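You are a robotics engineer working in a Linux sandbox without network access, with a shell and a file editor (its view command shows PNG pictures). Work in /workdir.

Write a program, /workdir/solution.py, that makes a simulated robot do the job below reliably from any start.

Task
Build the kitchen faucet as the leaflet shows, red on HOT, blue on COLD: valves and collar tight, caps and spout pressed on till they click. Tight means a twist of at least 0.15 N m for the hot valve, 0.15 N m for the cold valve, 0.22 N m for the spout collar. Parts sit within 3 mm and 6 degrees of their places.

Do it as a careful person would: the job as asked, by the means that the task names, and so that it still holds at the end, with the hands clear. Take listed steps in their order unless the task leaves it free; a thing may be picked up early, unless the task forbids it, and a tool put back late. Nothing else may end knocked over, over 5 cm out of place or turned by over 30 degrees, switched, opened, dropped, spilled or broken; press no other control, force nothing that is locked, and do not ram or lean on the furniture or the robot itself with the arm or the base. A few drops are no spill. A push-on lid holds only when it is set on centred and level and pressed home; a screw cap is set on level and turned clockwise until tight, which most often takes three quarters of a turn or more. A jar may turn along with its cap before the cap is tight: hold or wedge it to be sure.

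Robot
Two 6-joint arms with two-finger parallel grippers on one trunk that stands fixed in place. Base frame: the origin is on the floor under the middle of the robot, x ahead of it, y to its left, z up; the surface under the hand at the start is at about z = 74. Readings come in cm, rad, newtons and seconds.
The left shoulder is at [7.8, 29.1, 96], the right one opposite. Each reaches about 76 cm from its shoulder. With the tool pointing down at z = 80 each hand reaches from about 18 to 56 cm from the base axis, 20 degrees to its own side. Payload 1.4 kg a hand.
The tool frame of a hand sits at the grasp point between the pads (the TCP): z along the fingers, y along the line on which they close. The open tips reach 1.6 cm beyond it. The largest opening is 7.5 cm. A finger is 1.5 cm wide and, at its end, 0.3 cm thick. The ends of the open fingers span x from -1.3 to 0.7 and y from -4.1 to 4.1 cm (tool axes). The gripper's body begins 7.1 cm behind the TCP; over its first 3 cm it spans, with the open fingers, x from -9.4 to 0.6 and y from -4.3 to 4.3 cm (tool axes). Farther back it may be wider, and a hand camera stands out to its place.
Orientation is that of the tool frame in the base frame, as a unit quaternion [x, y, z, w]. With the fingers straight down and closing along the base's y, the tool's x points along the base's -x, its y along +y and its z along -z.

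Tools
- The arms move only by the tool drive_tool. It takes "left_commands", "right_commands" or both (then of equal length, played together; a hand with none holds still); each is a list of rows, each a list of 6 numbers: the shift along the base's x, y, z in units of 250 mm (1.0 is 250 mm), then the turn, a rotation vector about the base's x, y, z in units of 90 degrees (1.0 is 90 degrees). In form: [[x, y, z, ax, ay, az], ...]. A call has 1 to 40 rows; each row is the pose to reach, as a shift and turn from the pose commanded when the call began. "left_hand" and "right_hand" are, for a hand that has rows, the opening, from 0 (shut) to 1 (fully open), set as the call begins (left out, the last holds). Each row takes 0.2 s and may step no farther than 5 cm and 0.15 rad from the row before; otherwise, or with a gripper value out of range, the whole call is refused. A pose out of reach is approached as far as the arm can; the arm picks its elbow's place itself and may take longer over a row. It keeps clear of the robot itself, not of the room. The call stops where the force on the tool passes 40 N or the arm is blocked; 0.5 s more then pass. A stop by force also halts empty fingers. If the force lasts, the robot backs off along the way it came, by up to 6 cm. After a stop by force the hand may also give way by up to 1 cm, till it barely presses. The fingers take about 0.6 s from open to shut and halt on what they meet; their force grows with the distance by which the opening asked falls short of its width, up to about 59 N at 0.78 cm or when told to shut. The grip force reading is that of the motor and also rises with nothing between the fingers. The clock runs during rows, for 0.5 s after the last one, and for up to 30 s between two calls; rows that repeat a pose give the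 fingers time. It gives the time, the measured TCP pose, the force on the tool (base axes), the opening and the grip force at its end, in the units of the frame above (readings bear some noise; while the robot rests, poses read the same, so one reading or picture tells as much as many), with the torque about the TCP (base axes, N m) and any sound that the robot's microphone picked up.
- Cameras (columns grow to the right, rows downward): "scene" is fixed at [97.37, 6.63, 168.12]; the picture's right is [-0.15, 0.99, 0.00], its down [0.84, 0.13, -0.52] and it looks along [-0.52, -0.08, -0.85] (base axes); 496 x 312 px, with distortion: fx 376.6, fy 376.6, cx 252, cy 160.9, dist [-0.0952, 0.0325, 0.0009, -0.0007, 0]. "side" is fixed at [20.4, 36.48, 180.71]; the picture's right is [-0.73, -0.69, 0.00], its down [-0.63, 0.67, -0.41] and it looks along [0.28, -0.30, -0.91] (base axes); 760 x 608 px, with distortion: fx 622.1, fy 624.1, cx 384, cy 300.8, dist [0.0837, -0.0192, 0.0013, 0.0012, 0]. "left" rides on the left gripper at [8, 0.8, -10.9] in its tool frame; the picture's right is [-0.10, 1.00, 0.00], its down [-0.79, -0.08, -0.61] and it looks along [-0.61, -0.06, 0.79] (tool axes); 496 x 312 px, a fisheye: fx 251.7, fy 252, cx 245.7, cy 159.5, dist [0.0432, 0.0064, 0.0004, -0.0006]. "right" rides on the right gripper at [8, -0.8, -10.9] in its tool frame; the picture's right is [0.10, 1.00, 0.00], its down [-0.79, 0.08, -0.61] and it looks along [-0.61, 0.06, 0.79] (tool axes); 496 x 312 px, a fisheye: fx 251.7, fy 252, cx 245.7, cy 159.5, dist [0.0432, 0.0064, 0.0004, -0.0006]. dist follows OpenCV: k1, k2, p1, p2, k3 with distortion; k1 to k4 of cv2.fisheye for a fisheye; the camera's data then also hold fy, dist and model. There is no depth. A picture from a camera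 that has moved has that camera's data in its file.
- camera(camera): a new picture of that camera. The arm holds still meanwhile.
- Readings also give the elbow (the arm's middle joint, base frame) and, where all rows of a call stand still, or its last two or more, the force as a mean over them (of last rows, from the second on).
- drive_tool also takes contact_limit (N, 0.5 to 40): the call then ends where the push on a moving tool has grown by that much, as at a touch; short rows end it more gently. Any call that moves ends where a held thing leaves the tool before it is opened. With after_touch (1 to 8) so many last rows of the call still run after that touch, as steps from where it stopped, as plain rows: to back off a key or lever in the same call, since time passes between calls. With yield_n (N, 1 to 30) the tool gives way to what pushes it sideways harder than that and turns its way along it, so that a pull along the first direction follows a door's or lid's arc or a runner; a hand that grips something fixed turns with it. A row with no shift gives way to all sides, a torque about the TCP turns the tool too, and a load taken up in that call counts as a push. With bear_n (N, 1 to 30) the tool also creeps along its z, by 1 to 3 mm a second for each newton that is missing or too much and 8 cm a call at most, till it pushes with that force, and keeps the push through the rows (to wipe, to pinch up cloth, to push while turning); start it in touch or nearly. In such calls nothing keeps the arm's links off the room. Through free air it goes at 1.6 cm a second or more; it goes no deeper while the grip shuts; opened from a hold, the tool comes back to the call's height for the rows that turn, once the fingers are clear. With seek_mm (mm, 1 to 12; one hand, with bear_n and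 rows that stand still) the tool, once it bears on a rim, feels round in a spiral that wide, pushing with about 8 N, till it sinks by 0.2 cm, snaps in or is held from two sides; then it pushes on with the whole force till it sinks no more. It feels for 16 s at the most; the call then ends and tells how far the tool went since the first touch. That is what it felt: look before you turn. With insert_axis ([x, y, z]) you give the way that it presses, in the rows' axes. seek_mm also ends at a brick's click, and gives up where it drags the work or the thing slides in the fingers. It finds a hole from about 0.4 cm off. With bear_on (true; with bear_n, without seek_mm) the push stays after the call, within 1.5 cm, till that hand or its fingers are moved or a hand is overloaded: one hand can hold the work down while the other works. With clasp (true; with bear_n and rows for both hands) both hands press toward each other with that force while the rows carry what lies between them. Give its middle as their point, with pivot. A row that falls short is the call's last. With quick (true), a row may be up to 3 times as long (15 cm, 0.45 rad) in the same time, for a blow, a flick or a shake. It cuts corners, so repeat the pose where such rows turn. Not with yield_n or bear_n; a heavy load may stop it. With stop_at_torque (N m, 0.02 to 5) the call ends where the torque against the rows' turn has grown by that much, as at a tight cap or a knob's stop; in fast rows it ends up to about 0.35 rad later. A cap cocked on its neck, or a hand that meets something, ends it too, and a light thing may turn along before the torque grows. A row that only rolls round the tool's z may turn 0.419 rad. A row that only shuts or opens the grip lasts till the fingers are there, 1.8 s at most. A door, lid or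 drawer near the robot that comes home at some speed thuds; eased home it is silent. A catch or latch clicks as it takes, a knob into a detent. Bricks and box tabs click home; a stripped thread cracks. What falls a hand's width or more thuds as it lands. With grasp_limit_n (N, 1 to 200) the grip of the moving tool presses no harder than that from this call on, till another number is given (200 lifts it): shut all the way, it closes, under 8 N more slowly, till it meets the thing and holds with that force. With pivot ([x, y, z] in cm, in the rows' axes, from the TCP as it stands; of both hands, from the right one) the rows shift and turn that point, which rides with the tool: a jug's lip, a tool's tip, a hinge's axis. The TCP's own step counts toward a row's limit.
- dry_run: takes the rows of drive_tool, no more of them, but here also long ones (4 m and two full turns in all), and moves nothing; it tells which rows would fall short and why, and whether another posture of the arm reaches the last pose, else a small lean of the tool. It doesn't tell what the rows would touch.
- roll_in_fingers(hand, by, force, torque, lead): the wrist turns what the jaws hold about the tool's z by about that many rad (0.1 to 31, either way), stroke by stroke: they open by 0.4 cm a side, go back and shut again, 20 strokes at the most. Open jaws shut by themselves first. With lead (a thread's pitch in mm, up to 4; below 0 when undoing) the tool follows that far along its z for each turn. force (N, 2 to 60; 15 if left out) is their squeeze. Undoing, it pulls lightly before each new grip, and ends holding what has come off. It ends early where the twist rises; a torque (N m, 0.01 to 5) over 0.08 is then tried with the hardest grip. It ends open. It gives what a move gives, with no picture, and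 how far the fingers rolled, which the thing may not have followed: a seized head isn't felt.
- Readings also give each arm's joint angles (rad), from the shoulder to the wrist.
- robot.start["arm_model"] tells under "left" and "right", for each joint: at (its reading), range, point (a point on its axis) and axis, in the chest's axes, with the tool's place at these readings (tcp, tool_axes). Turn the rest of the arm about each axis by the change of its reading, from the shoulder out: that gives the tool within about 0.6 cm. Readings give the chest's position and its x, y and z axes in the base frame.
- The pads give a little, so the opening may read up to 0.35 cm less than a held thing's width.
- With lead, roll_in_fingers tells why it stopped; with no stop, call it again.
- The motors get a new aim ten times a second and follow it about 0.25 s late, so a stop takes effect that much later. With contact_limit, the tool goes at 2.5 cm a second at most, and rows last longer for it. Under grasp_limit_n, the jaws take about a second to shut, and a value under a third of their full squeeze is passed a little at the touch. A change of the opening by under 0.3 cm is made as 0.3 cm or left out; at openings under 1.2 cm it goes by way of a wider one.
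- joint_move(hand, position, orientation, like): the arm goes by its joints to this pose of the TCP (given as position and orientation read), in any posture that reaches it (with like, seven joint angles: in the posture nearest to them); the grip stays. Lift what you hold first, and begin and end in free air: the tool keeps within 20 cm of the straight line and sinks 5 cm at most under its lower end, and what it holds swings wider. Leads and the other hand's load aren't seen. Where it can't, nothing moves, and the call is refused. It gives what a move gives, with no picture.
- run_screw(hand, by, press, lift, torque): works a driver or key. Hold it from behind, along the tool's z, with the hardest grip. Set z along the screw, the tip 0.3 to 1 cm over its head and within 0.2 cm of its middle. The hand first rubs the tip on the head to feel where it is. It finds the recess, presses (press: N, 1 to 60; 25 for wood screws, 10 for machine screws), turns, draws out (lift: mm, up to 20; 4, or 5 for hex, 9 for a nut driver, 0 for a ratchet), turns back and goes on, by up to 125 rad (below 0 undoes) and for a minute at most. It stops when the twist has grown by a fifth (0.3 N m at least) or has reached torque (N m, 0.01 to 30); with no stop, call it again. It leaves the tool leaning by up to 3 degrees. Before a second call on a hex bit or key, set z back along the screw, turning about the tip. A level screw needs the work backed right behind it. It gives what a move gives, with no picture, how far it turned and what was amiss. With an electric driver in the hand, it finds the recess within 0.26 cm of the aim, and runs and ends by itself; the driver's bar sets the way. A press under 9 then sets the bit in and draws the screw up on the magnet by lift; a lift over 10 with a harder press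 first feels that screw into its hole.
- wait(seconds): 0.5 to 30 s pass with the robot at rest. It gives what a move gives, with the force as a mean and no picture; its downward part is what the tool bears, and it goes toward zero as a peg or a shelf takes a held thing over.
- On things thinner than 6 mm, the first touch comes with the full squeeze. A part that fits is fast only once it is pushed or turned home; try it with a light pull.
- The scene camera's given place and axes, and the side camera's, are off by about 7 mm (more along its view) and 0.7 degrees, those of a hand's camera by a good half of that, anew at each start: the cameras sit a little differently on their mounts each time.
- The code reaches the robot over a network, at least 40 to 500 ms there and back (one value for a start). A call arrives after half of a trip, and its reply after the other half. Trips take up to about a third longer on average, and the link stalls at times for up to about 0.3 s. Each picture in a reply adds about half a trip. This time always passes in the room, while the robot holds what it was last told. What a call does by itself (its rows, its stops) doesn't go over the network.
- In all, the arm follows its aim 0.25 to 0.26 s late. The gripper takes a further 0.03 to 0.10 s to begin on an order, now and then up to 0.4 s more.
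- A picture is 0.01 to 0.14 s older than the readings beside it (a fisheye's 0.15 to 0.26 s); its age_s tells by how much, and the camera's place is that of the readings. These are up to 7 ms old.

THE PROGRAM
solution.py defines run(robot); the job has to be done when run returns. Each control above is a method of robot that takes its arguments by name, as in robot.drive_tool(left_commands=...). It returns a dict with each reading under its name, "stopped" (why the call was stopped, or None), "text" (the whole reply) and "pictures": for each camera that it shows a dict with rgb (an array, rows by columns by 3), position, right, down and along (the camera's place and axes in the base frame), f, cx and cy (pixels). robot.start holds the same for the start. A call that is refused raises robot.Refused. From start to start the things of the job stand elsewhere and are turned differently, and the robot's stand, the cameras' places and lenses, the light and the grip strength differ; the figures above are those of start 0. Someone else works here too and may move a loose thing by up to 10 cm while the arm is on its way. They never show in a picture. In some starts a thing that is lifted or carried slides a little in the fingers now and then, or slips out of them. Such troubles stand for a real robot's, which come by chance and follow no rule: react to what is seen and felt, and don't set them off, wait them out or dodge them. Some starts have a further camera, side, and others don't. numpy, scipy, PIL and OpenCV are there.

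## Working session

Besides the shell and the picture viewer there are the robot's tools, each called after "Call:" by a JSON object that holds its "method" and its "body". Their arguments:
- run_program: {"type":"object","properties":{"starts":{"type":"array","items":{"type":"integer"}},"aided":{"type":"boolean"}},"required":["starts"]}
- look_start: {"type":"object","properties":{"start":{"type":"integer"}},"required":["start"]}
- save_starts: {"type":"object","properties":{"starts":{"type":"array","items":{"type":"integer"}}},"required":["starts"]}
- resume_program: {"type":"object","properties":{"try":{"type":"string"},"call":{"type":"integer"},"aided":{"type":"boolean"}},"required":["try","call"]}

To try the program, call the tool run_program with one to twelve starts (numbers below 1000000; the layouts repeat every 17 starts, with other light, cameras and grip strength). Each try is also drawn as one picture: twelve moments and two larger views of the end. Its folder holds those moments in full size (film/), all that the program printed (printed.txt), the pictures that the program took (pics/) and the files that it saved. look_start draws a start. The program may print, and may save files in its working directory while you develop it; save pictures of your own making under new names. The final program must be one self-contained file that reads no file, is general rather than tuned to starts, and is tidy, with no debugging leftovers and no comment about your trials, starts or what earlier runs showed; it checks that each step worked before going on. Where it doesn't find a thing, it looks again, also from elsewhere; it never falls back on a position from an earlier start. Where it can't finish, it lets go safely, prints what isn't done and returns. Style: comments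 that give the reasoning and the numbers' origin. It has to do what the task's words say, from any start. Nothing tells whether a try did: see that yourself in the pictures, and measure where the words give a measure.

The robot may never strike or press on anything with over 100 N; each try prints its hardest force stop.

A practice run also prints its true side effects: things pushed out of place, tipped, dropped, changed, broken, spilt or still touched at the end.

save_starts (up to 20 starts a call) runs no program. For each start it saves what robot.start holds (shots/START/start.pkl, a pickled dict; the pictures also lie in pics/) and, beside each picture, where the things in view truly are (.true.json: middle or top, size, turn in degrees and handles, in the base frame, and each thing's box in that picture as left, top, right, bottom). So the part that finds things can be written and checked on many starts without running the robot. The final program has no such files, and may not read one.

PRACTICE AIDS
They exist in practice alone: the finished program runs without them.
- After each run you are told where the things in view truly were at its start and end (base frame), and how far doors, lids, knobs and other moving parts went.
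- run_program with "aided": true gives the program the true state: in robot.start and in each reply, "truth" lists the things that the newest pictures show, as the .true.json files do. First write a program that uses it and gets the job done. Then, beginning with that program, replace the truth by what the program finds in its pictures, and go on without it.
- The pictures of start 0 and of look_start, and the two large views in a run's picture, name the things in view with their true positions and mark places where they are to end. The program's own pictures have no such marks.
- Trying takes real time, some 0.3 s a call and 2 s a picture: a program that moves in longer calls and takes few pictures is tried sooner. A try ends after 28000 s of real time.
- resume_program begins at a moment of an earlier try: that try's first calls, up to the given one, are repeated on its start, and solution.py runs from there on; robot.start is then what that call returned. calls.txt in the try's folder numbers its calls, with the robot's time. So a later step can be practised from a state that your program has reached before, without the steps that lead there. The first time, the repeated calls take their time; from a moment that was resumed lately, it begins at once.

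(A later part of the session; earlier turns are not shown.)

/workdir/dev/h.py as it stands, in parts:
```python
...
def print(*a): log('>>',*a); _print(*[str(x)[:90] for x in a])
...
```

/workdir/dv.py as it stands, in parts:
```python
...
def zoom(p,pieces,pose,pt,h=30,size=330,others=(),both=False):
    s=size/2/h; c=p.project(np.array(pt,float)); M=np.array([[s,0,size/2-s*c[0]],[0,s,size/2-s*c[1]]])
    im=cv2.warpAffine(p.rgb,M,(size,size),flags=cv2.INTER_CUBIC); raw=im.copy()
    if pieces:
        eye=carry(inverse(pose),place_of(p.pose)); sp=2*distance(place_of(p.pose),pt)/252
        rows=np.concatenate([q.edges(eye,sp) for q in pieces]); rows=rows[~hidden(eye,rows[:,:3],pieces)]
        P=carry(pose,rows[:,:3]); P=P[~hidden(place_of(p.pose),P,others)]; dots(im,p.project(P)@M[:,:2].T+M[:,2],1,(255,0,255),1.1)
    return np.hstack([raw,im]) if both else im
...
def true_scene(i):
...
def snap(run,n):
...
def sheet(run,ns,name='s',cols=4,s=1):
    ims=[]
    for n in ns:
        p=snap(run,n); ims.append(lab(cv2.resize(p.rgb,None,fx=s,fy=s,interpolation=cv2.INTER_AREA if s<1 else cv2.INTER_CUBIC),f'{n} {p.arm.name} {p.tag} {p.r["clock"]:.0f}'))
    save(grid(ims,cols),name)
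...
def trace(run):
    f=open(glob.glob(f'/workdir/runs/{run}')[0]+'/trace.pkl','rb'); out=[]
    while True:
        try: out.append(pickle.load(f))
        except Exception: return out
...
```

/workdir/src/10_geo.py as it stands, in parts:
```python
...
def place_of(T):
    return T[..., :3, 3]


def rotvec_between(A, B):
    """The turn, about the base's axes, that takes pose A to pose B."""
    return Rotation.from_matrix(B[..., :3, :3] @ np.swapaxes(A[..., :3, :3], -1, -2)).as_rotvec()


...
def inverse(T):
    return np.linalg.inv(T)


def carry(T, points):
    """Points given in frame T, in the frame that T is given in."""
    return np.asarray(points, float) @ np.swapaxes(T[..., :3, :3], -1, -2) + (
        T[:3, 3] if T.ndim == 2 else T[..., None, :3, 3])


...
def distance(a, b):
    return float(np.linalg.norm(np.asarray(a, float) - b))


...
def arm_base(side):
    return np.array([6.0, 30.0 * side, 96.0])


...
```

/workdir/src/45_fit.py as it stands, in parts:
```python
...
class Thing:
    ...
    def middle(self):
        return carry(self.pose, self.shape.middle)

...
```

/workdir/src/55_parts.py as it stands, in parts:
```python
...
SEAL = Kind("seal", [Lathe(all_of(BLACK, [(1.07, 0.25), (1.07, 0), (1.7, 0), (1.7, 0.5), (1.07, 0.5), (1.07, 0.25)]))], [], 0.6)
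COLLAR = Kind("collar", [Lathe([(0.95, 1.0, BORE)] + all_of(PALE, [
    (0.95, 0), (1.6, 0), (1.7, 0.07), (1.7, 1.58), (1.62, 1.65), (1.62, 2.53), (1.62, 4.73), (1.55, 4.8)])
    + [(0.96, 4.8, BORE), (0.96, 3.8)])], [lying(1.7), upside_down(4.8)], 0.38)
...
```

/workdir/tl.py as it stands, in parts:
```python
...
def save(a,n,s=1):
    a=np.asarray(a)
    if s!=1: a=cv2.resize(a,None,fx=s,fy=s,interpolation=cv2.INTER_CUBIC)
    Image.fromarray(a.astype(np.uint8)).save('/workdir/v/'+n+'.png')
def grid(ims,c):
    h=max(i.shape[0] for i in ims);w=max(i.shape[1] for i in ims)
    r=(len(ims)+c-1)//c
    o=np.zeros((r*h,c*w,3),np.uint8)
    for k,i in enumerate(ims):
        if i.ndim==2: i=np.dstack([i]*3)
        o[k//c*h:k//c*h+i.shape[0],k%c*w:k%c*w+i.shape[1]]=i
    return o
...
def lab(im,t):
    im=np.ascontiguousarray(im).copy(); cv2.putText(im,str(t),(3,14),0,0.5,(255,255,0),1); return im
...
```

```bash
cd /workdir && grep -n -B6 -A3 ">> Setback" runs/035_start93/log.txt | cut -c1-230 | head -60; echo; sed -n '/STEP seal/,/STEP collar/p' runs/035_start96/log.txt | cut -c1-230 | head -40; grep -n -B5 ">> Setback" runs/035_start94/log.txt | cut -c1-230; grep -n "def arm_base" -A4 src/*.py
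```

```text
75-[570 942s] STEP hot handle
76-[570 942s]    next_move handle left grip 0 cost 6.3 risk 3.4 tilt 30>30 from [20.89 -9.75 74.96] rest (array([24.95, 11.19, 74.  ]), np.True_)
77-[579 961s]    inspect pic 93 1.11 0.50/235 0.33/183 moved [ 0.15 -0.07  0.14] err [ 0.06 -0.16  0.3 ] tilt 0/0 true [21.3, -9.8, 74.8] yaw -75.0
78-[579 961s]    next_move handle left grip 0 cost 6.0 risk 3.1 tilt 30>30 from [21.04 -9.82 75.1 ] rest (array([24.95, 11.19, 74.  ]), np.True_)
79-[585 972s]    approach FAILED [0.83 0.34 0.67]
80-[586 974s]    take SETBACK the fingers met something on their way to the handle
81:[586 974s] >> Setback: the fingers met something on their way to the handle
82-[586 974s] STEP hot handle
83-[586 974s]    next_move handle left grip 0 cost 9.0 risk 6.1 tilt 30>30 from [21.04 -9.82 75.1 ] rest (array([24.95, 11.19, 74.  ]), np.True_)
84-[593 990s]    inspect pic 96 1.10 0.48/236 0.34/180 moved [-0.08 -0.12  0.11] err [-0.03 -0.28  0.41] tilt 0/0 true [21.3, -9.8, 74.8] yaw -75.0
85-[593 990s]    next_move handle left grip 0 cost 8.3 risk 5.4 tilt 30>30 from [20.96 -9.94 75.21] rest (array([24.95, 11.19, 74.  ]), np.True_)
86-[599 1001s]    approach FAILED [0.38 0.11 0.8 ]
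87-[600 1003s]    take SETBACK the fingers met something on their way to the handle
88:[600 1003s] >> Setback: the fingers met something on their way to the handle
89-[600 1003s] STEP hot handle
90-[600 1003s]    next_move handle left grip 0 cost 11.3 risk 8.4 tilt 30>30 from [20.96 -9.94 75.21] rest (array([24.95, 11.19, 74.  ]), np.True_)
91-[607 1019s]    inspect pic 99 1.09 0.47/223 0.35/177 moved [-0.05 -0.03  0.05] err [-0.07 -0.31  0.46] tilt 0/0 true [21.3, -9.8, 74.8] yaw -75.0
--
162-[984 1585s]    sink 1.73 8.0 80.78/-0 80.77/0 80.73/-0 80.53/1 80.37/0 80.27/6 80.22/8 80.13/12 
163-[986 1589s]    ease_down left high [-0.99  0.12 -0.  ] tool y [ 0.99 -0.16 -0.  ] tilt 1
164-[990 1591s]    check pic 160 True rating 0.55 0.29/94 0.50/31 off [ 0.03  0.01 -0.01] err [ 0.03  0.01 -0.01] tilt 0/0 true [38.5, 5.0, 78.6] yaw -47.0
165-[990 1591s] STEP collar
166-[990 1591s]    next_move collar NONE
167-[999 1610s]    inspect SETBACK the collar isn't where it was
168:[999 1610s] >> Setback: the collar isn't where it was
169-[1002 1613s]    search pic 164 for ['collar'] near [67.21 39.91 75.69] {'reach': np.float64(12.830194339616977)} found [] truth [('spout collar', [30.4, 8.2, 75.7], 90)]
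170-[1002 1613s] STEP collar
171-[1008 1626s]    check pic 166 BLIND False rating 0.33 0.24/242 0.08/249 off [0.63 0.07 0.97] err [ 8.07 -2.98  6.97] tilt 16/90 true [30.4, 8.2, 75.7] yaw -60.0

[841 1234s] STEP seal
[841 1234s]    next_move seal right grip 3 cost 3.9 risk 1.0 tilt 53>45 from [ 71.5  -32.73  74.24] rest (array([ 38.8 , -12.58,  74.  ]), np.True_)
[849 1249s]    inspect pic 141 1.01 0.62/69 0.63/69 moved [0.4  0.27 0.11] err [ 0.69  0.12 -0.55] tilt 19/22 true [70.9, -34.3, 74.9] yaw 156.0
[849 1249s]    next_move seal right grip 2 cost 6.2 risk 3.2 tilt 49>45 from [ 71.89 -32.46  74.35] rest (array([38.22, 11.41, 74.  ]), np.True_)
[859 1263s]    take SETBACK the fingers didn't catch the seal
[859 1263s] >> Setback: the fingers didn't catch the seal
[859 1263s] STEP seal
[859 1263s]    next_move seal right grip 2 cost 8.4 risk 5.4 tilt 54>45 from [ 71.89 -32.46  74.35] rest (array([38.22, 11.41, 74.  ]), np.True_)
[866 1271s]    inspect pic 144 1.02 0.63/70 0.64/70 moved [0.17 0.02 0.03] err [ 0.96  0.24 -0.51] tilt 20/22 true [70.8, -34.4, 74.9] yaw 155.0
[866 1271s]    next_move seal right grip 2 cost 8.7 risk 5.7 tilt 54>45 from [ 72.06 -32.44  74.39] rest (array([38.22, 11.41, 74.  ]), np.True_)
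[876 1285s]    take SETBACK the fingers didn't catch the seal
[876 1285s] >> Setback: the fingers didn't catch the seal
[876 1285s] STEP seal
[876 1285s]    next_move seal right grip 2 cost 11.3 risk 8.4 tilt 49>45 from [ 72.06 -32.44  74.39] rest (array([38.22, 11.41, 74.  ]), np.True_)
[883 1294s]    inspect pic 147 1.16 0.80/76 0.63/72 moved [-0.89  0.22  0.05] err [ 0.38  0.28 -0.46] tilt 21/24 true [70.5, -34.2, 74.9] yaw 155.0
[883 1294s]    next_move seal right grip 3 cost 9.6 risk 6.7 tilt 49>45 from [ 71.17 -32.22  74.44] rest (array([ 38.8 , -12.58,  74.  ]), np.True_)
[892 1308s]    take pic 148 0.62/72 0.79/76 0.65/114 width 0.65 force 51.8 hold [ 1.01 -1.39  1.37]
[902 1326s]    sink 2.00 3.0 74.95/1 74.77/1 74.54/0 74.36/1 74.19/0 73.97/1 73.90/6 73.81/20 foot [-14.73 -13.56]
[906 1331s]    set_down ok
[906 1331s]    next_move seal left grip 1 cost 0.7 risk 0.3 tilt 23>25 from [ 38.6  -12.63  74.2 ] rest None
[913 1346s]    inspect pic 150 1.32 0.82/114 0.80/114 moved [ 0.25 -0.55  0.16] err [ 0.23 -0.5   0.16] tilt 0/0 true [38.8, -13.6, 74.2] yaw -161.0
[913 1346s]    next_move seal left grip 1 cost 0.6 risk 0.2 tilt 23>25 from [ 38.85 -13.18  74.36] rest None
[923 1358s]    sink 1.20 2.5 74.80/1 74.67/2 74.65/5 74.60/7 
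[926 1362s]    take pic 151 0.82/114 0.80/114 0.79/121 width 0.65 force 51.8 hold [ 0.69 -1.38  1.82]
[927 1365s]    ! stopped in row 9 (left hand): the held thing left the tool; the commanded pose is now the measured one
[928 1366s]    insert SETBACK stopped in row 9 (left hand): the held thing left the tool; the commanded pose is now the measured one
[928 1366s] >> Setback: stopped in row 9 (left hand): the held thing left the tool; the commanded pose is now the measured one
[953 1393s]    search pic 158 for ['seal'] near [44.37 -4.02 82.81] {'reach': np.float64(11.652271164185825)} found [('seal', 1.31, [44.2, -3.9, 74.3])] truth [('spout seal', [44.6, -4.9, 74.2], 0)]
[953 1393s] STEP seal
[953 1393s]    next_move seal left grip 0 cost 0.7 risk 0.3 tilt 23>25 from [44.24 -3.89 74.33] rest None
[960 1410s]    inspect pic 160 1.32 0.81/113 0.80/113 moved [ 0.11 -0.18 -0.08] err [ 0.15 -0.22  0.05] tilt 0/0 true [44.6, -4.9, 74.2] yaw -135.0
[960 1410s]    next_move seal left grip 0 cost 0.8 risk 0.3 tilt 22>25 from [44.35 -4.07 74.25] rest None
[970 1423s]    sink 1.20 2.5 74.97/-0 74.80/1 74.63/-0 74.46/3 74.42/6 74.37/9 
[973 1427s]    take pic 161 0.80/113 0.81/113 0.78/120 width 0.65 force 52.2 hold [0.57 1.39 1.86]
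[979 1437s]    measure pic 163 d 0.27 off [ 0.16 -0.18] z 83.11 hold [0.51 1.29 1.87] ['0.69/117 0.50/68', '0.70/117 0.53/69'] err [ 0.01 -0.04 -0.09] tilt 11/10 true [53.8, 0.1, 83.4] yaw -94.0
[984 1441s]    measure pic 165 d 0.14 off [-0.02  0.07] z 81.59 hold [0.45 1.28 1.87] ['0.63/118 0.51/66'] err [ 0.03  0.01 -0.12] tilt 11/10 true [53.6, 0.3, 81.9] yaw -94.0
[996 1453s]    sink 1.26 4.0 81.36/-0 81.23/1 81.34/0 81.01/1 80.86/1 80.63/-0 80.52/0 80.30/1 80.28/6 80.23/8 foot [0.15 0.19]
[1007 1462s]    check pic 167 True rating 0.85 0.52/84 0.54/61 off [ 0.03  0.05 -0.01] err [ 0.04  0.05 -0.01] tilt 0/0 true [53.5, 0.0, 78.6] yaw -91.0
[1007 1462s] STEP collar
103-[704 1069s]    next_move handle right grip 0 cost 1.0 risk 0.7 tilt 23>23 from [39.91 -8.07 74.86] rest None
104-[711 1082s]    inspect pic 106 1.10 0.44/232 0.40/243 moved [0.2  0.2  0.04] err [0.28 0.14 0.11] tilt 0/0 true [40.1, -9.1, 74.8] yaw 46.0
105-[711 1082s]    next_move handle right grip 0 cost 0.9 risk 0.6 tilt 23>23 from [40.11 -7.86 74.91] rest None
106-[722 1096s]    approach FAILED [ 0.1   0.29 -0.01]
107-[723 1097s]    take SETBACK the fingers met something on their way to the handle
108:[723 1097s] >> Setback: the fingers met something on their way to the handle
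src/10_geo.py:129:def arm_base(side):
src/10_geo.py-130-    return np.array([6.0, 30.0 * side, 96.0])
src/10_geo.py-131-
src/10_geo.py-132-
src/10_geo.py-133-def upper_link(side, q):
```

```bash
cd /workdir && sed -n 20,80p dv.py | cut -c1-260; python3 - <<'E'
from dv import *
sheet('035_start97',[190,191],2)
E
```

```text
    eye=carry(inverse(pose),place_of(p.pose)); sp=3*min(25,distance(place_of(p.pose),place_of(pose)))/252
    rows=np.concatenate([q.edges(eye,sp) for q in pieces]); rows=rows[~hidden(eye,rows[:,:3],pieces)]
    P=carry(pose,rows[:,:3]); P=P[~hidden(place_of(p.pose),P,others)]; dots(im,p.project(P),s,col); return im
def crop(im,p,pt,s,h=40):
    u,v=np.round((p.project(np.array(pt,float))+.5)*s).astype(int); h=int(h*s)
    return cv2.getRectSubPix(im,(2*h,2*h),(float(u),float(v)))
def calib(A,P,start=None):
    for a in A.values(): find_fingertips(a,[p for p in P if p.arm is a and p.tag=='table'])
    f=spot_faucet([p for p in P if p.tag=='table']) if start is None else start
    S=Scene(f[0][1]); F=S.faucet
    F.fits=[x for x in [Thing(FAUCET,g).fit(p,.7,.05) for p,g in f] if x.support>.45]; mis=calibrate(F)
    for it in range(3):
        for p in P: p.reckon()
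        F.fits=[x for x in [F.fit(p,(.5,.25,.15)[it],(.025,.015,.01)[it]) for p in P] if x.support>.45 and x.count>80]; mis=calibrate(F)
    for p in P: p.reckon()
    return S,mis
def zoom(p,pieces,pose,pt,h=30,size=330,others=(),both=False):
    s=size/2/h; c=p.project(np.array(pt,float)); M=np.array([[s,0,size/2-s*c[0]],[0,s,size/2-s*c[1]]])
    im=cv2.warpAffine(p.rgb,M,(size,size),flags=cv2.INTER_CUBIC); raw=im.copy()
    if pieces:
        eye=carry(inverse(pose),place_of(p.pose)); sp=2*distance(place_of(p.pose),pt)/252
        rows=np.concatenate([q.edges(eye,sp) for q in pieces]); rows=rows[~hidden(eye,rows[:,:3],pieces)]
        P=carry(pose,rows[:,:3]); P=P[~hidden(place_of(p.pose),P,others)]; dots(im,p.project(P)@M[:,:2].T+M[:,2],1,(255,0,255),1.1)
    return np.hstack([raw,im]) if both else im
def tpose(t):
    c=t['centre']; L=t['size'][2]
    if t['tilt']>60: return shift(*c)@spin(Z,math.radians(t['yaw']))@spin(Y,math.pi/2)@shift(z=-L/2)
    return shift(c[0],c[1],t['foot_top_z'][0])@spin(Z,math.radians(t['yaw']))
def refload(i):
    FXY,CAL=pickle.load(open('/workdir/v/ref.pkl','rb')); R=recs(f'018_start{i}'); rig,A=arms_of(st(i))
    for h in A: A[h].errors=CAL[i][h]
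    return shift(*FXY[i]),A,[pic_of(A,r) for r in R]
def mosaic(P,T,hx,hy,z,k=.1,pw=8):
    x,y=np.meshgrid(np.arange(hx,-hx,-k),np.arange(hy,-hy,-k),indexing='ij'); Q=carry(T,np.dstack([x,y,0*x+z])); num=den=0
    for p in P:
        uv=p.project(Q); w=sample(p.free,uv)*(30/np.linalg.norm(Q-place_of(p.pose),axis=-1))**pw; num=num+sample(p.smooth,uv)*w[...,None]; den=den+w
    return (num/(den[...,None]+1e-6)).astype(np.uint8)
def truths(P):
    out=[]
    for p in P:
        for t in p.truth or []:
            if not any(o['name']==t['name'] and distance(o['centre'],t['centre'])<1 for o in out): out.append(t)
    return out
KN={'jumper washer':WASHER,'hot valve':HOT_VALVE,'cold valve':COLD_VALVE,'valve shroud':SHROUD,'cross handle':HANDLE,'hot index cap':HOT_CAP,'cold index cap':COLD_CAP,'spout seal':SEAL,'spout collar':COLLAR,'swan neck spout':SPOUT}
BY={k.name:k for k in PARTS}
def detload(i):
    E,F,sb,vb,lf,L=pickle.load(open(f'/workdir/v/det{i}.pkl','rb')); R=[r for r in recs(f'018_start{i}') if r['tag']!='narrow']; rig,A=arms_of(st(i))
    for h in A: A[h].errors,A[h].fingertips=E[h]
    S=Scene(F); S.spout_board,S.valve_board,S.leaflet=sb,vb,lf; S.loose=[Thing(BY[n],T) for n,T,r in L]
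    S.G=F@inverse(shift(*pickle.load(open('/workdir/v/ref.pkl','rb'))[0][i]))
    return S,A,[pic_of(A,r) for r in R]
def show(q,h=None,size=240,n=3,both=False):
    return [lab(zoom(f.picture,q.shape.pieces,f.pose,q.middle,h=h or 1.25*q.shape.size*252/distance(place_of(f.picture.pose),q.middle),size=size,others=f.picture.own_hand,both=both),f'{q.shape.name} {f.support:.2f}') for f in q.fits[:n]]
FAU={i:v for i,v in enumerate([(53.5,0),(48.5,0),(38.5,-5),(43.5,-5),(43.5,5),(53.5,-5),(53.5,5),(43.5,-5),(38.5,5),(53.5,5),(48.5,5),(53.5,0),(53.5,5),(53.5,-5),(43.5,0),(43.5,0),(53.5,5)])}
def true_thing(t):
    k=KN[t['name']]; c=np.array(t['centre'])
    if k is SPOUT: return Thing(k,shift(*c[:2],c[2]-8.55)@spin(Z,math.radians(t['yaw']+90))@shift(5.5))
    tilt=math.radians(t['tilt']); R=spin(Z,math.radians(t['yaw']))@spin(Y,tilt)
    return Thing(k,shift(*c)@R@shift(*-k.middle))
def true_scene(i):
    rig,A=arms_of(st(i)); S=Scene(shift(*FAU[i])); T=tr(i)Traceback (most recent call last):
  File "<stdin>", line 2, in <module>
  File "/workdir/dv.py", line 112, in sheet
    save(grid(ims,cols),name)
    ~~~~^^^^^^^^^^^^^^^^^^^^^
  File "/workdir/tl.py", line 13, in save
    Image.fromarray(a.astype(np.uint8)).save('/workdir/v/'+n+'.png')
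                                             ~~~~~~~~~~~~~^~
TypeError: can only concatenate str (not "int") to str
```

View /workdir/v/s.png

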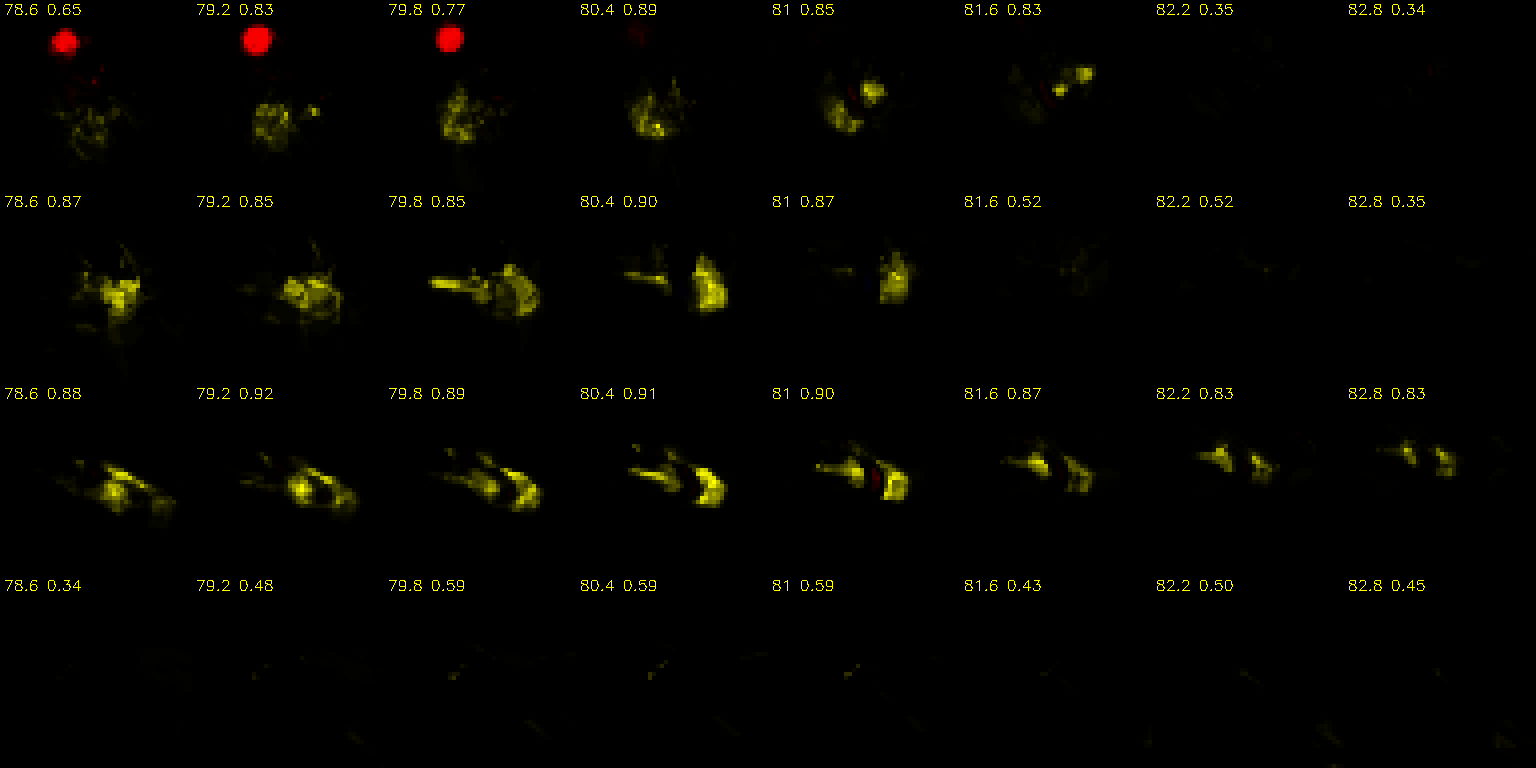

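```bash
cd /workdir && sed -n 92,135p dv.py | cut -c1-300; python3 - <<'E'
from dv import *
ims=[]
for run,ns in (('035_start97',[190,191]),('035_start93',[161,162]),('035_start96',[141,142])):
    for n in ns:
        p=snap(run,n); q=[q for q in p.S.loose if q.shape is (SEAL if '96' in run else COLLAR)][0]
        ims.append(lab(zoom(p,q.shape.pieces,q.pose,q.middle,h=60,size=300,both=True),f'{run} {n}'))
save(grid(ims,2),'s')
E
```

```text
        for q in S.loose:
            c=[o for o in D.loose if o.shape is q.shape and distance(carry(Gi,o.middle),q.middle)<1.3]
            if c and (not upright(q.pose) or q.shape is SEAL): q.pose=shift(*(q.middle-carry(Gi,c[0].middle)))@Gi@c[0].pose
    return S,A
def snap(run,n):
    "picture n of a harness run, with the state it was taken in"
    d=glob.glob(f'/workdir/runs/{run}')[0]; r=pickle.load(open(f'{d}/snap{n:04d}.pkl','rb')); r['pic']['rgb']=cv2.imdecode(r['pic']['rgb'],1)
    i=int(d.split('start')[1]); s=st(i%17)
    if i>=17 and os.path.exists(d+'/start.pkl'): s=pickle.load(open(d+'/start.pkl','rb'))
    rig,A=arms_of(s); D=r['state']
    for h in A: A[h].errors,A[h].fingertips=D['cal'][h]; A[h].held=D['held'][h] and Thing(BY[D['held'][h][0]],D['held'][h][1])
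    p=pic_of(A,r); p.A=A; p.r=r['r']; p.call=r['call']; p.S=None
    if D['scene']:
        F,sb,vb,lf,L,B,h=D['scene']; S=p.S=Scene(F); S.spout_board,S.valve_board,S.leaflet,S.hot_is_left=sb,vb,lf,h
        S.loose=[Thing(BY[n],T) for n,T in L]; S.built=[Thing(BY[n],T) for n,T in B]; p.G=F@inverse(shift(*FAU[i%17]))
    return p
def sheet(run,ns,name='s',cols=4,s=1):
    ims=[]
    for n in ns:
        p=snap(run,n); ims.append(lab(cv2.resize(p.rgb,None,fx=s,fy=s,interpolation=cv2.INTER_AREA if s<1 else cv2.INTER_CUBIC),f'{n} {p.arm.name} {p.tag} {p.r["clock"]:.0f}'))
    save(grid(ims,cols),name)
import os
def trace(run):
    f=open(glob.glob(f'/workdir/runs/{run}')[0]+'/trace.pkl','rb'); out=[]
    while True:
        try: out.append(pickle.load(f))
        except Exception: return out
def job_of(p):
    j=Job.__new__(Job); j.arms=list(p.A.values()); j.rig=p.arm.rig; j.scene=p.S; j.unseen=[]; j.shunned=[]; j.daring=0; j.current=None
    for a in j.arms:
        a.aim=a.read_pose(); a.opening=a.width
        if a.held: a.grip=HANDLING[a.held.shape].grips[0]
    return j
def set_state(j,t):
    "put a trace entry's readings into a job"
    r=dict(j.rig.readings); h=t['arm']; r[h+'_position']=place_of(t['read']).tolist(); r[h+'_orientation']=Rotation.from_matrix(t['read'][:3,:3]).as_quat().tolist(); r[h+'_gripper_width']=t['w']; j.rig.readings=r
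    return [a for a in j.arms if a.name==h][0]
```

View /workdir/v/s.png

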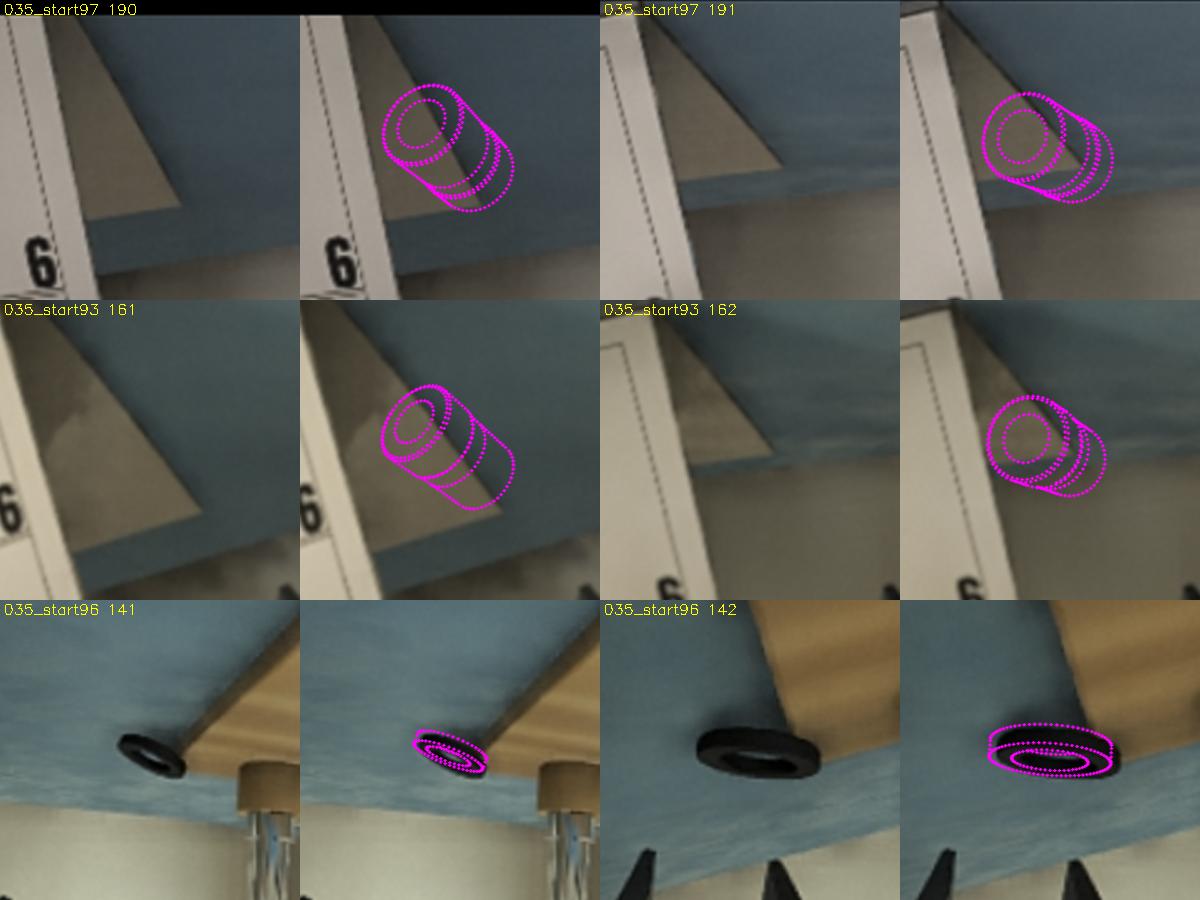

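```bash
cd /workdir && python3 - <<'E'
from dv import *
for run,n in (('035_start97',190),('035_start93',161)):
    p=snap(run,n); q=[q for q in p.S.loose if q.shape is COLLAR][0]; print(carry(inverse(p.S.leaflet),q.middle), p.S.leaflet[:2,3])
    # strut corner by intersection with the table
    ims=[]
# where do parts start relative to the leaflet?
for i in range(17):
    S,A=true_scene(i)
    if S.leaflet is None: continue
    L=np.array([carry(inverse(S.leaflet),q.middle)[:2] for q in S.loose]); print(i,S.leaflet[:2,3],L[L[:,0]>-6].round(1).tolist(), round(max(min(distance(q.middle[:2],arm_base(s)[:2]) for s in (1,-1)) for q in S.loose),1))
E
grep -h "loose \[" runs/03[125]_start*/log.txt | grep -o "('[a-z ]*', 1\.[4-9][0-9]*)" | sort | uniq -c; grep -h "isn't where it was" runs/03[125]_start*/log.txt | grep ">>" | sed 's/.*>> //' | sort | uniq -c; sed -n 240,385p src/45_fit.py
```

```text
[10.74 21.6  75.69] [64.85 16.2 ]
[12.09 21.46 75.69] [54.57 18.77]
0 [71.81  3.73] [[-2.9, 10.4]] 65.1
1 [64.2   1.11] [[-3.9, 28.7]] 62.9
2 [55.63  2.25] [[-5.0, 1.6]] 51.8
3 [60.45  3.09] [[-4.9, -6.8]] 56.0
4 [61.95 12.19] [[-1.7, 27.8], [-4.6, -7.3], [-3.4, -1.2]] 56.8
5 [67.3   1.27] [[-1.1, 31.5], [-5.3, -37.4]] 62.0
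6 [67.66  7.07] [[-3.6, 38.8], [2.7, 29.5]] 59.3
7 [60.41 12.19] [[-3.6, -28.4], [0.9, -52.0]] 47.9
8 [55.34 18.83] [[-5.1, -46.4]] 43.9
9 [71.09 17.16] [[-4.3, 13.0], [-4.1, -0.8]] 65.7
10 [66.71 14.89] [[-3.4, -29.2], [-5.4, -14.6], [-3.5, -40.7]] 60.7
11 [71.22  6.37] [[3.0, -40.6], [-5.1, -37.0]] 65.0
12 [71.5 10. ] [] 61.2
13 [71.5  0. ] [] 61.7
14 [61.5  5. ] [] 54.3
15 [61.5  5. ] [[-4.3, 28.9], [-5.7, -12.2], [-2.5, 23.7]] 54.8
16 [71.5 10. ] [[-4.3, -20.7]] 64.2
      1 ('collar', 1.48)
      1 ('collar', 1.66)
      1 ('collar', 1.79)
      1 ('handle', 1.4)
      1 ('shroud', 1.47)
      3 Setback: the collar isn't where it was
      8 Setback: the shroud isn't where it was
      3 Setback: the washer isn't where it was
            so_far = offset(pivot, self.pivot)
            moves = np.random.default_rng(0).normal(size=(tries, 6)) * spread * (np.arange(tries) > 0)[:, None]
            for blur in blurs:
                match = clear * np.exp(-0.5 * ((where - (moves @ motion.T)[..., None]) / blur) ** 2)
                aim, weight = where[np.arange(len(where)), match.argmax(-1)], 0.5 * match.max(-1) / blur ** 2
                sureness = (motion.T * weight[:, None]) @ motion
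                pull = (weight * aim) @ motion - so_far / spread ** 2
                moves = np.linalg.solve(sureness + np.diag(spread ** -2), pull[..., None])[..., 0]
            match = (clear * np.exp(-0.5 * ((where - (moves @ motion.T)[..., None]) / 0.8) ** 2)).max(-1)
            best = np.argmax(match.sum(1) - (((moves + so_far) / spread) ** 2).sum(1))
            self.pivot = self.pivot @ frame(moves[best, :3], moves[best, 3:])
            self.pose = self.pivot @ inverse(pivot) @ thing.pose
            self.support, self.count = match[best].mean(), len(where)
        # A third of a pixel of bias in the outline spoils the distance and lean of a small thing.
        bias = pixel / 3 / thing.shape.size
        self.doubt = np.linalg.inv(sureness[best] + 0.1 * np.eye(6)) + np.diag(np.repeat([picture.play, bias + 0.002], 3) ** 2)
        self.doubt[:3, :3] += np.outer(ray, ray) * bias ** 2


class Shape:
    """Pieces that belong together, with the middle and the radius of the whole."""

    def __init__(self, pieces, middle, size):
        self.pieces, self.middle, self.size = pieces, np.array(middle, float), size


class Thing:
    """A shape at some pose. It can serve as a piece of a larger shape."""

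    def __init__(self, shape, pose):
        self.shape, self.pose, self.fits = shape, pose, []
        self.support = self.rating = 0.0

    @property
    def middle(self):
        return carry(self.pose, self.shape.middle)

    def contains(self, points):
        inside = (points - self.middle) ** 2 @ np.ones(3) < (self.shape.size + 0.3) ** 2
        local = carry(inverse(self.pose), points[inside])
        inside[inside] = np.any([piece.contains(local) for piece in self.shape.pieces], axis=0)
        return inside

    def edges(self, eye, spacing):
        eye = carry(inverse(self.pose), eye)
        return carried_edges(self.pose, np.concatenate([piece.edges(eye, spacing) for piece in self.shape.pieces]))

    def flipped(self):
        """The thing turned end over end."""
        return Thing(self.shape, self.pose @ shift(*self.shape.middle) @ spin(X, math.pi) @ shift(*-self.shape.middle))

    def fit(self, picture, shifts, turns, others=()):
        return Fit(self, picture, shift(*self.middle), spread_of(shifts, turns), others)

    def located(self, pictures, spread, others=(), pivot=None):
        """The thing at the pose that suits all pictures, each counted by what it is sure of."""
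        pivot = shift(*self.middle) if pivot is None else pivot
        thing = self
        for leeway in (spread, np.minimum(spread, spread_of(0.15, 0.05))):
            fits = [Fit(thing, picture, thing.pose @ inverse(self.pose) @ pivot, leeway, others) for picture in pictures]
            fits = [fit for fit in fits if fit.support > 0]
            total, pull = np.diag(spread ** -2), np.zeros(6)
            for fit in fits:
                weight = np.linalg.inv(fit.doubt) * (fit.support / max(f.support for f in fits)) ** 4
                total, pull = total + weight, pull + weight @ offset(pivot, fit.pivot)
            move = np.linalg.solve(total, pull)
            thing = Thing(self.shape, pivot @ frame(move[:3], move[3:]) @ inverse(pivot) @ self.pose)
        thing.fits = fits
        thing.support = sum(fit.support * fit.count for fit in fits) / (sum(fit.count for fit in fits) + 5)
        return thing


def spread_of(shifts, turns):
    return np.r_[np.broadcast_to(shifts, 3), np.broadcast_to(turns, 3)]


# ------------------------------------------------------------------ searching the table

CELL = 0.25


class Overview:
    """What the pictures show together at each place and height over a part of the table."""

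    def __init__(self, pictures, low, high, cell=CELL, ground=None, trust=lambda eye, points: 1.0, doubt=0.03):
        """Heights count from ground(places) if that is given, else from the floor.
        trust(eye, points) tells how much a picture from there says about these points.
        doubt speaks against every material as much as that many pictures from 30 cm."""
        self.pictures, self.trust, self.doubt, self.cell, self.layers = pictures, trust, doubt, cell, {}
        self.grid = np.stack(np.meshgrid(*[np.arange(a, b, cell) for a, b in zip(low, high)], indexing="ij"), -1)
        self.ground = ground(self.grid) if ground else np.zeros(self.grid.shape[:2])

    def layer(self, height):
        """Each material's share at this height, near pictures counting most; 0 where none shows it."""
        if height not in self.layers:
            points = np.dstack([self.grid, self.ground + height])
            total, weights = np.zeros(points.shape[:2] + (PALE + 1,), np.float32), np.full(points.shape[:2], self.doubt)
            for picture in self.pictures:
                # Weights change slowly, so every fourth cell will do for them.
                eye, few = place_of(picture.pose), points[2::4, 2::4]
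                coarse = (30 / np.linalg.norm(few - eye, axis=-1)) ** 3 * sample(np.full_like(picture.free, 255), picture.project(few))
                coarse[coarse <= 0.1] = 0
                coarse[coarse > 0.1] *= self.trust(eye, few[coarse > 0.1])
                weight = cv2.resize(coarse, points.shape[1::-1])
                seen = weight > 0.02
                pixels = np.full(points.shape[:2] + (2,), -9.0)
                pixels[seen] = picture.project(points[seen])
                weight = (weight * sample(picture.free, pixels)).astype(np.float32)
                total += sample(picture.materials, pixels) * weight[..., None]
                weights += weight
            self.layers[height] = (total / weights[..., None]).astype(np.float32)
        return self.layers[height]

    def match(self, pattern, yaw):
        """Score of a pattern (rows of x, y, height, material, weight) laid on each place."""
        cells = np.round(pattern[:, :2] @ spin(Z, yaw)[:2, :2].T / self.cell).astype(int)
        reach, score = np.abs(cells).max(), 0
        for height, material in np.unique(pattern[:, 2:4], axis=0):
            mine = (pattern[:, 2] == height) & (pattern[:, 3] == material)
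            kernel = np.zeros((2 * reach + 1,) * 2, np.float32)
            np.add.at(kernel, tuple((cells[mine] + reach).T), pattern[mine, 4])
            layer = np.ascontiguousarray(self.layer(height)[..., int(material)])
            score = score + cv2.filter2D(layer, -1, kernel, borderType=cv2.BORDER_CONSTANT)
        return score

    def best(self, pattern, yaws, allowed, least, otherwise):
        """The pose on the floor of the pattern's best place, if it scores at least that."""
        scores = np.where(allowed, [self.match(pattern, yaw) for yaw in yaws], -np.inf)
        k, i, j = np.unravel_index(scores.argmax(), scores.shape)
        return shift(*self.grid[i, j]) @ spin(Z, yaws[k]) if scores[k, i, j] >= least else otherwise


def patch(half_x, half_y, height, material, weight, at=(0.0, 0.0), hole=(0.0, 0.0)):
    """Pattern rows for a rectangle, or a frame round a hole, whose weights add up to weight."""
    x, y = (v.ravel() for v in np.meshgrid(np.arange(-half_x, half_x + 0.01, CELL), np.arange(-half_y, half_y + 0.01, CELL)))
    kept = (np.abs(x) >= hole[0]) | (np.abs(y) >= hole[1])
    return np.stack(np.broadcast_arrays(x[kept] + at[0], y[kept] + at[1], height, material, weight / kept.sum()), -1)


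def ring(inner, outer, height, material, weight):
    """Pattern rows for a ring, whose weights add up to weight."""
    rows = patch(outer, outer, height, material, 1.0)
    radii = np.hypot(rows[:, 0], rows[:, 1])
    rows = rows[(inner <= radii) & (radii < outer)]
    rows[:, 4] = weight / len(rows)
    return rows
```

```bash
cd /workdir && python3 - <<'E'
from dv import *
for run,a,b in (('035_start93',580,620),('035_start94',712,723)):
  for t in trace(run):
    if a<=t['n']<=b and t['ctx'] in('approach','take'): print(t['n'],t['ctx'],t['rows'],t['k'] or '',t['ok'],'aim-read',place_of(t['aim'])-place_of(t['read']),np.degrees(rotvec_between(t['read'],t['aim'])).round(1),'true',place_of(t['true']),'f',t['f'],np.array(t['q']))
E
sed -n 90,100p runs/035_start93/log.txt | cut -c1-220; grep -h "approach FAILED" runs/03[125]_start*/log.txt | wc -l; grep "approach FAILED" runs/03[125]_start*/log.txt | sed 's/runs.//;s/.log.txt//' | cut -c1-100
```

```text
580 take 7  True aim-read [-0.28 -0.27  0.37] [-0.2  0.2  0.3] true [23.92 -8.81 79.4 ] f [0.1, -0.7, 0.0] [0.9  1.06 0.   1.17 1.13 1.15 1.13]
583 approach 5 {'contact_limit': 8} False aim-read [-0.87 -0.4  -0.64] [-0.4  0.3 -0.3] true [22.25 -9.34 76.71] f [-0.7, 0.9, 0.4] [0.94 1.08 0.   1.24 1.02 1.14 1.17]
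584 approach 2 {'contact_limit': 8} False aim-read [-0.82 -0.33 -0.64] [-0.4  0.2 -0.5] true [22.2  -9.41 76.71] f [0.4, -2.0, 2.8] [0.94 1.08 0.   1.24 1.01 1.14 1.18]
585 approach 1  True aim-read [-0.02 -0.01 -0.03] [ 0.3 -0.2  0.3] true [22.23 -9.41 76.75] f [-1.3, 1.0, 0.0] [0.94 1.09 0.   1.23 1.01 1.14 1.17]
586 take 4  True aim-read [ 0.17 -0.04  0.31] [ 0.1 -0.7  0.2] true [24.29 -8.76 81.05] f [-1.0, -0.2, -1.2] [0.89 1.05 0.   1.12 1.19 1.14 1.11]
594 take 7  True aim-read [-0.11  0.11 -0.  ] [ 0.4 -0.1  0.9] true [23.72 -9.3  79.87] f [0.4, 0.4, 0.2] [0.91 1.07 0.   1.13 1.15 1.14 1.12]
597 approach 5 {'contact_limit': 8} False aim-read [-0.44 -0.12 -0.87] [ 0.2 -0.2  0.2] true [21.77 -9.7  76.88] f [-1.0, 1.5, 0.2] [0.95 1.09 0.   1.23 1.02 1.13 1.16]
598 approach 1 {'contact_limit': 8} False aim-read [-0.37 -0.11 -0.79] [ 0.1 -0.4  0.4] true [21.7  -9.71 76.8 ] f [-1.6, 0.5, 1.3] [0.95 1.09 0.   1.23 1.02 1.13 1.17]
599 approach 1  True aim-read [-0.  0. -0.] [ 0.  0. -0.] true [21.7  -9.71 76.8 ] f [-0.6, 1.4, 0.7] [0.95 1.09 0.   1.23 1.02 1.13 1.17]
600 take 4  True aim-read [-0.01 -0.02  0.24] [ 0.2 -0.3 -0.4] true [24.01 -9.09 81.22] f [-0.7, -0.1, -1.1] [0.9  1.05 0.   1.12 1.19 1.13 1.11]
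610 approach 6 {'contact_limit': 8} False aim-read [-1.42 -0.66 -1.07] [-0.4  1.8 -0.2] true [21.   -4.88 76.94] f [0.7, -1.2, 1.8] [ 0.94  0.61  0.    2.08  0.12  0.83 -0.82]
611 approach 2 {'contact_limit': 8} False aim-read [-1.53 -0.45 -1.12] [ 0.3  2.2 -0.2] true [21.11 -5.08 76.99] f [-1.5, -0.4, 1.9] [ 0.94  0.61  0.    2.08  0.1   0.83 -0.82]
612 approach 2 {'contact_limit': 8} False aim-read [-1.66 -0.37 -0.93] [-0.6  2.3 -1. ] true [21.24 -5.15 76.79] f [-0.4, -0.8, 3.6] [ 0.94  0.62  0.    2.07  0.1   0.84 -0.81]
613 approach 2 {'contact_limit': 8} False aim-read [-1.63 -0.3  -0.97] [-0.5  1.8 -0.8] true [21.22 -5.23 76.84] f [-1.1, -0.8, 0.7] [ 0.94  0.62  0.    2.06  0.12  0.83 -0.81]
614 approach 1  True aim-read [ 0.01 -0.01  0.01] [0. 0. 0.] true [21.21 -5.22 76.83] f [-1.2, -0.5, 1.4] [ 0.94  0.62  0.    2.06  0.12  0.83 -0.81]
712 take 15  True aim-read [0.06 0.11 0.15] [ 0.4 -0.4  1.1] true [38.89 -9.27 79.45] f [1.2, 0.5, -0.8] [ 0.53  0.49  0.    2.01  0.29  1.51 -0.22]
715 approach 4 {'contact_limit': 8} True aim-read [0.07 0.3  0.01] [ 0.3 -0.2  1.1] true [39.92 -8.31 75.92] f [-2.0, -2.7, 2.7] [ 0.54  0.62  0.    1.98  0.19  1.51 -0.22]
716 approach 1  True aim-read [0.09 0.42 0.01] [ 0.8 -0.4  1. ] true [39.94 -8.25 75.91] f [-1.9, -2.0, 2.9] [ 0.54  0.62  0.    1.97  0.19  1.51 -0.23]
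717 approach 1  True aim-read [0.14 0.53 0.02] [ 1.  -0.4  1. ] true [39.91 -8.21 75.92] f [-1.2, -3.6, 6.8] [ 0.54  0.62  0.    1.97  0.2   1.51 -0.23]
718 approach 1  True aim-read [0.19 0.65 0.02] [ 1.4 -0.6  1.2] true [39.91 -8.21 75.92] f [0.1, -3.9, 8.9] [ 0.54  0.62  0.    1.97  0.2   1.51 -0.23]
719 approach 1  True aim-read [0.23 0.76 0.03] [ 1.5 -0.6  1.2] true [39.91 -8.2  75.91] f [-2.7, -5.0, 6.5] [ 0.54  0.62  0.    1.97  0.2   1.51 -0.23]
720 approach 1  True aim-read [ 0.01  0.29 -0.01] [0.6 0.1 0.6] true [40.16 -7.61 75.98] f [0.2, 0.1, 1.1] [ 0.55  0.62  0.    1.97  0.17  1.5  -0.24]
721 approach 1  True aim-read [-0.08  0.12 -0.02] [0.1 0.3 0.7] true [40.13 -7.68 75.97] f [0.9, -0.1, -0.3] [ 0.54  0.62  0.    1.98  0.17  1.5  -0.23]
722 approach 1  True aim-read [0.07 0.04 0.05] [ 0.1 -0.1  0.5] true [40.07 -7.72 75.92] f [-0.1, -1.0, 3.5] [ 0.54  0.62  0.    1.98  0.17  1.5  -0.22]
723 take 3  True aim-read [-0.11 -0.05  0.16] [-0.1  0.1  0.5] true [39.13 -8.83 80.04] f [0.7, 1.7, -0.3] [ 0.53  0.48  0.    2.01  0.28  1.5  -0.22]
[600 1003s]    next_move handle left grip 0 cost 11.3 risk 8.4 tilt 30>30 from [20.96 -9.94 75.21] rest (array([24.95, 11.19, 74.  ]), np.True_)
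[607 1019s]    inspect pic 99 1.09 0.47/223 0.35/177 moved [-0.05 -0.03  0.05] err [-0.07 -0.31  0.46] tilt 0/0 true [21.3, -9.8, 74.8] yaw -75.0
[607 1019s]    next_move handle left grip 0 cost 10.6 risk 7.7 tilt 30>30 from [20.91 -9.97 75.26] rest (array([24.95, 11.19, 74.  ]), np.True_)
[614 1035s]    approach FAILED [1.59 0.32 0.93]
[615 1036s]    shove handle most 4.7 True pic 99 from [20.91 -9.97 75.26] by [0. 0. 0.]
[615 1036s]    next_move handle left grip 0 cost 10.6 risk 7.7 tilt 30>30 from [20.91 -9.97 75.26] rest (array([24.95, 11.19, 74.  ]), np.True_)
[622 1050s]    inspect pic 101 1.12 0.50/260 0.33/182 moved [ 0.06 -0.    0.05] err [-0.02 -0.32  0.51] tilt 0/0 true [21.3, -9.8, 74.8] yaw -75.0
[622 1050s]    next_move handle left grip 0 cost 11.0 risk 8.1 tilt 30>30 from [20.97 -9.97 75.31] rest (array([24.95, 11.19, 74.  ]), np.True_)
[633 1078s]    shove handle most 5.1 True pic 101 from [20.97 -9.97 75.31] by [ 2.61 -9.69  0.  ]
[633 1078s]    next_move handle right grip 0 cost 3.1 risk 0.1 tilt 22>23 from [ 23.58 -19.66  75.31] rest (array([ 28.26, -17.27,  74.  ]), np.True_)
[640 1089s]    inspect pic 103 1.14 0.45/242 0.43/234 moved [-1.14  1.4  -0.49] err [ 0.16 -0.02  0.02] tilt 0/0 true [22.5, -18.4, 74.8] yaw -58.0
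41
031_start65:[1048 1854s]    approach FAILED [ 0.62 -0.36  0.2 ]
031_start66:[336 556s]    approach FAILED [ 0.24 -0.38  0.38]
031_start71:[874 1328s]    approach FAILED [1.78 0.12 0.3 ]
031_start71:[912 1372s]    approach FAILED [ 1.66  0.   -0.07]
031_start71:[953 1420s]    approach FAILED [1.5  0.42 0.07]
031_start71:[986 1463s]    approach FAILED [ 0.87  0.13 -0.09]
031_start73:[358 643s]    approach FAILED [ 0.13 -0.53  0.56]
031_start73:[922 1513s]    approach FAILED [1.09 1.55 0.02]
031_start73:[961 1564s]    approach FAILED [ 1.19  1.38 -0.02]
032_start76:[318 611s]    approach FAILED [ 0.27 -0.56  0.48]
032_start76:[721 1347s]    approach FAILED [0.61 0.17 0.93]
032_start76:[736 1379s]    approach FAILED [0.65 0.18 0.96]
032_start76:[751 1411s]    approach FAILED [0.58 0.21 1.  ]
032_start76:[766 1443s]    approach FAILED [0.55 0.07 0.85]
032_start76:[780 1474s]    approach FAILED [0.59 0.05 0.83]
032_start76:[794 1505s]    approach FAILED [0.53 0.07 0.85]
032_start76:[809 1537s]    approach FAILED [0.58 0.19 0.77]
032_start77:[620 1078s]    approach FAILED [-0.28 -0.16  0.77]
032_start78:[1212 2377s]    approach FAILED [-0.04 -1.19  0.14]
032_start79:[334 511s]    approach FAILED [0.41 0.01 0.57]
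032_start80:[350 573s]    approach FAILED [0.02 0.25 0.58]
032_start86:[1354 1998s]    approach FAILED [-0.68 -2.15 -0.07]
032_start86:[1395 2044s]    approach FAILED [-0.44 -2.3  -0.14]
032_start86:[1462 2125s]    approach FAILED [-3.47  1.93  0.02]
032_start86:[1464 2127s]    approach FAILED [-3.63  1.88 -0.2 ]
035_start89:[918 1351s]    approach FAILED [ 1.2  -0.47  0.  ]
035_start89:[953 1395s]    approach FAILED [ 0.69 -0.71  0.16]
035_start90:[983 1609s]    approach FAILED [ 0.31  0.77 -0.03]
035_start90:[1024 1663s]    approach FAILED [-0.04 -0.13  0.03]
035_start91:[343 691s]    approach FAILED [ 0.4  -0.35  0.3 ]
035_start91:[1520 2548s]    approach FAILED [-0.6   1.43 -0.12]
035_start91:[1861 3178s]    approach FAILED [0.31 0.39 0.1 ]
035_start93:[323 560s]    approach FAILED [-0.02 -0.38  0.42]
035_start93:[585 972s]    approach FAILED [0.83 0.34 0.67]
035_start93:[599 1001s]    approach FAILED [0.38 0.11 0.8 ]
035_start93:[614 1035s]    approach FAILED [1.59 0.32 0.93]
035_start94:[722 1096s]    approach FAILED [ 0.1   0.29 -0.01]
035_start94:[993 1451s]    approach FAILED [-0.57  0.41 -0.22]
035_start94:[996 1454s]    approach FAILED [-0.15 -0.32 -0.39]
035_start98:[276 402s]    approach FAILED [ 0.81 -0.3   1.26]
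035_start98:[280 408s]    approach FAILED [ 0.68 -0.15  1.31]
```

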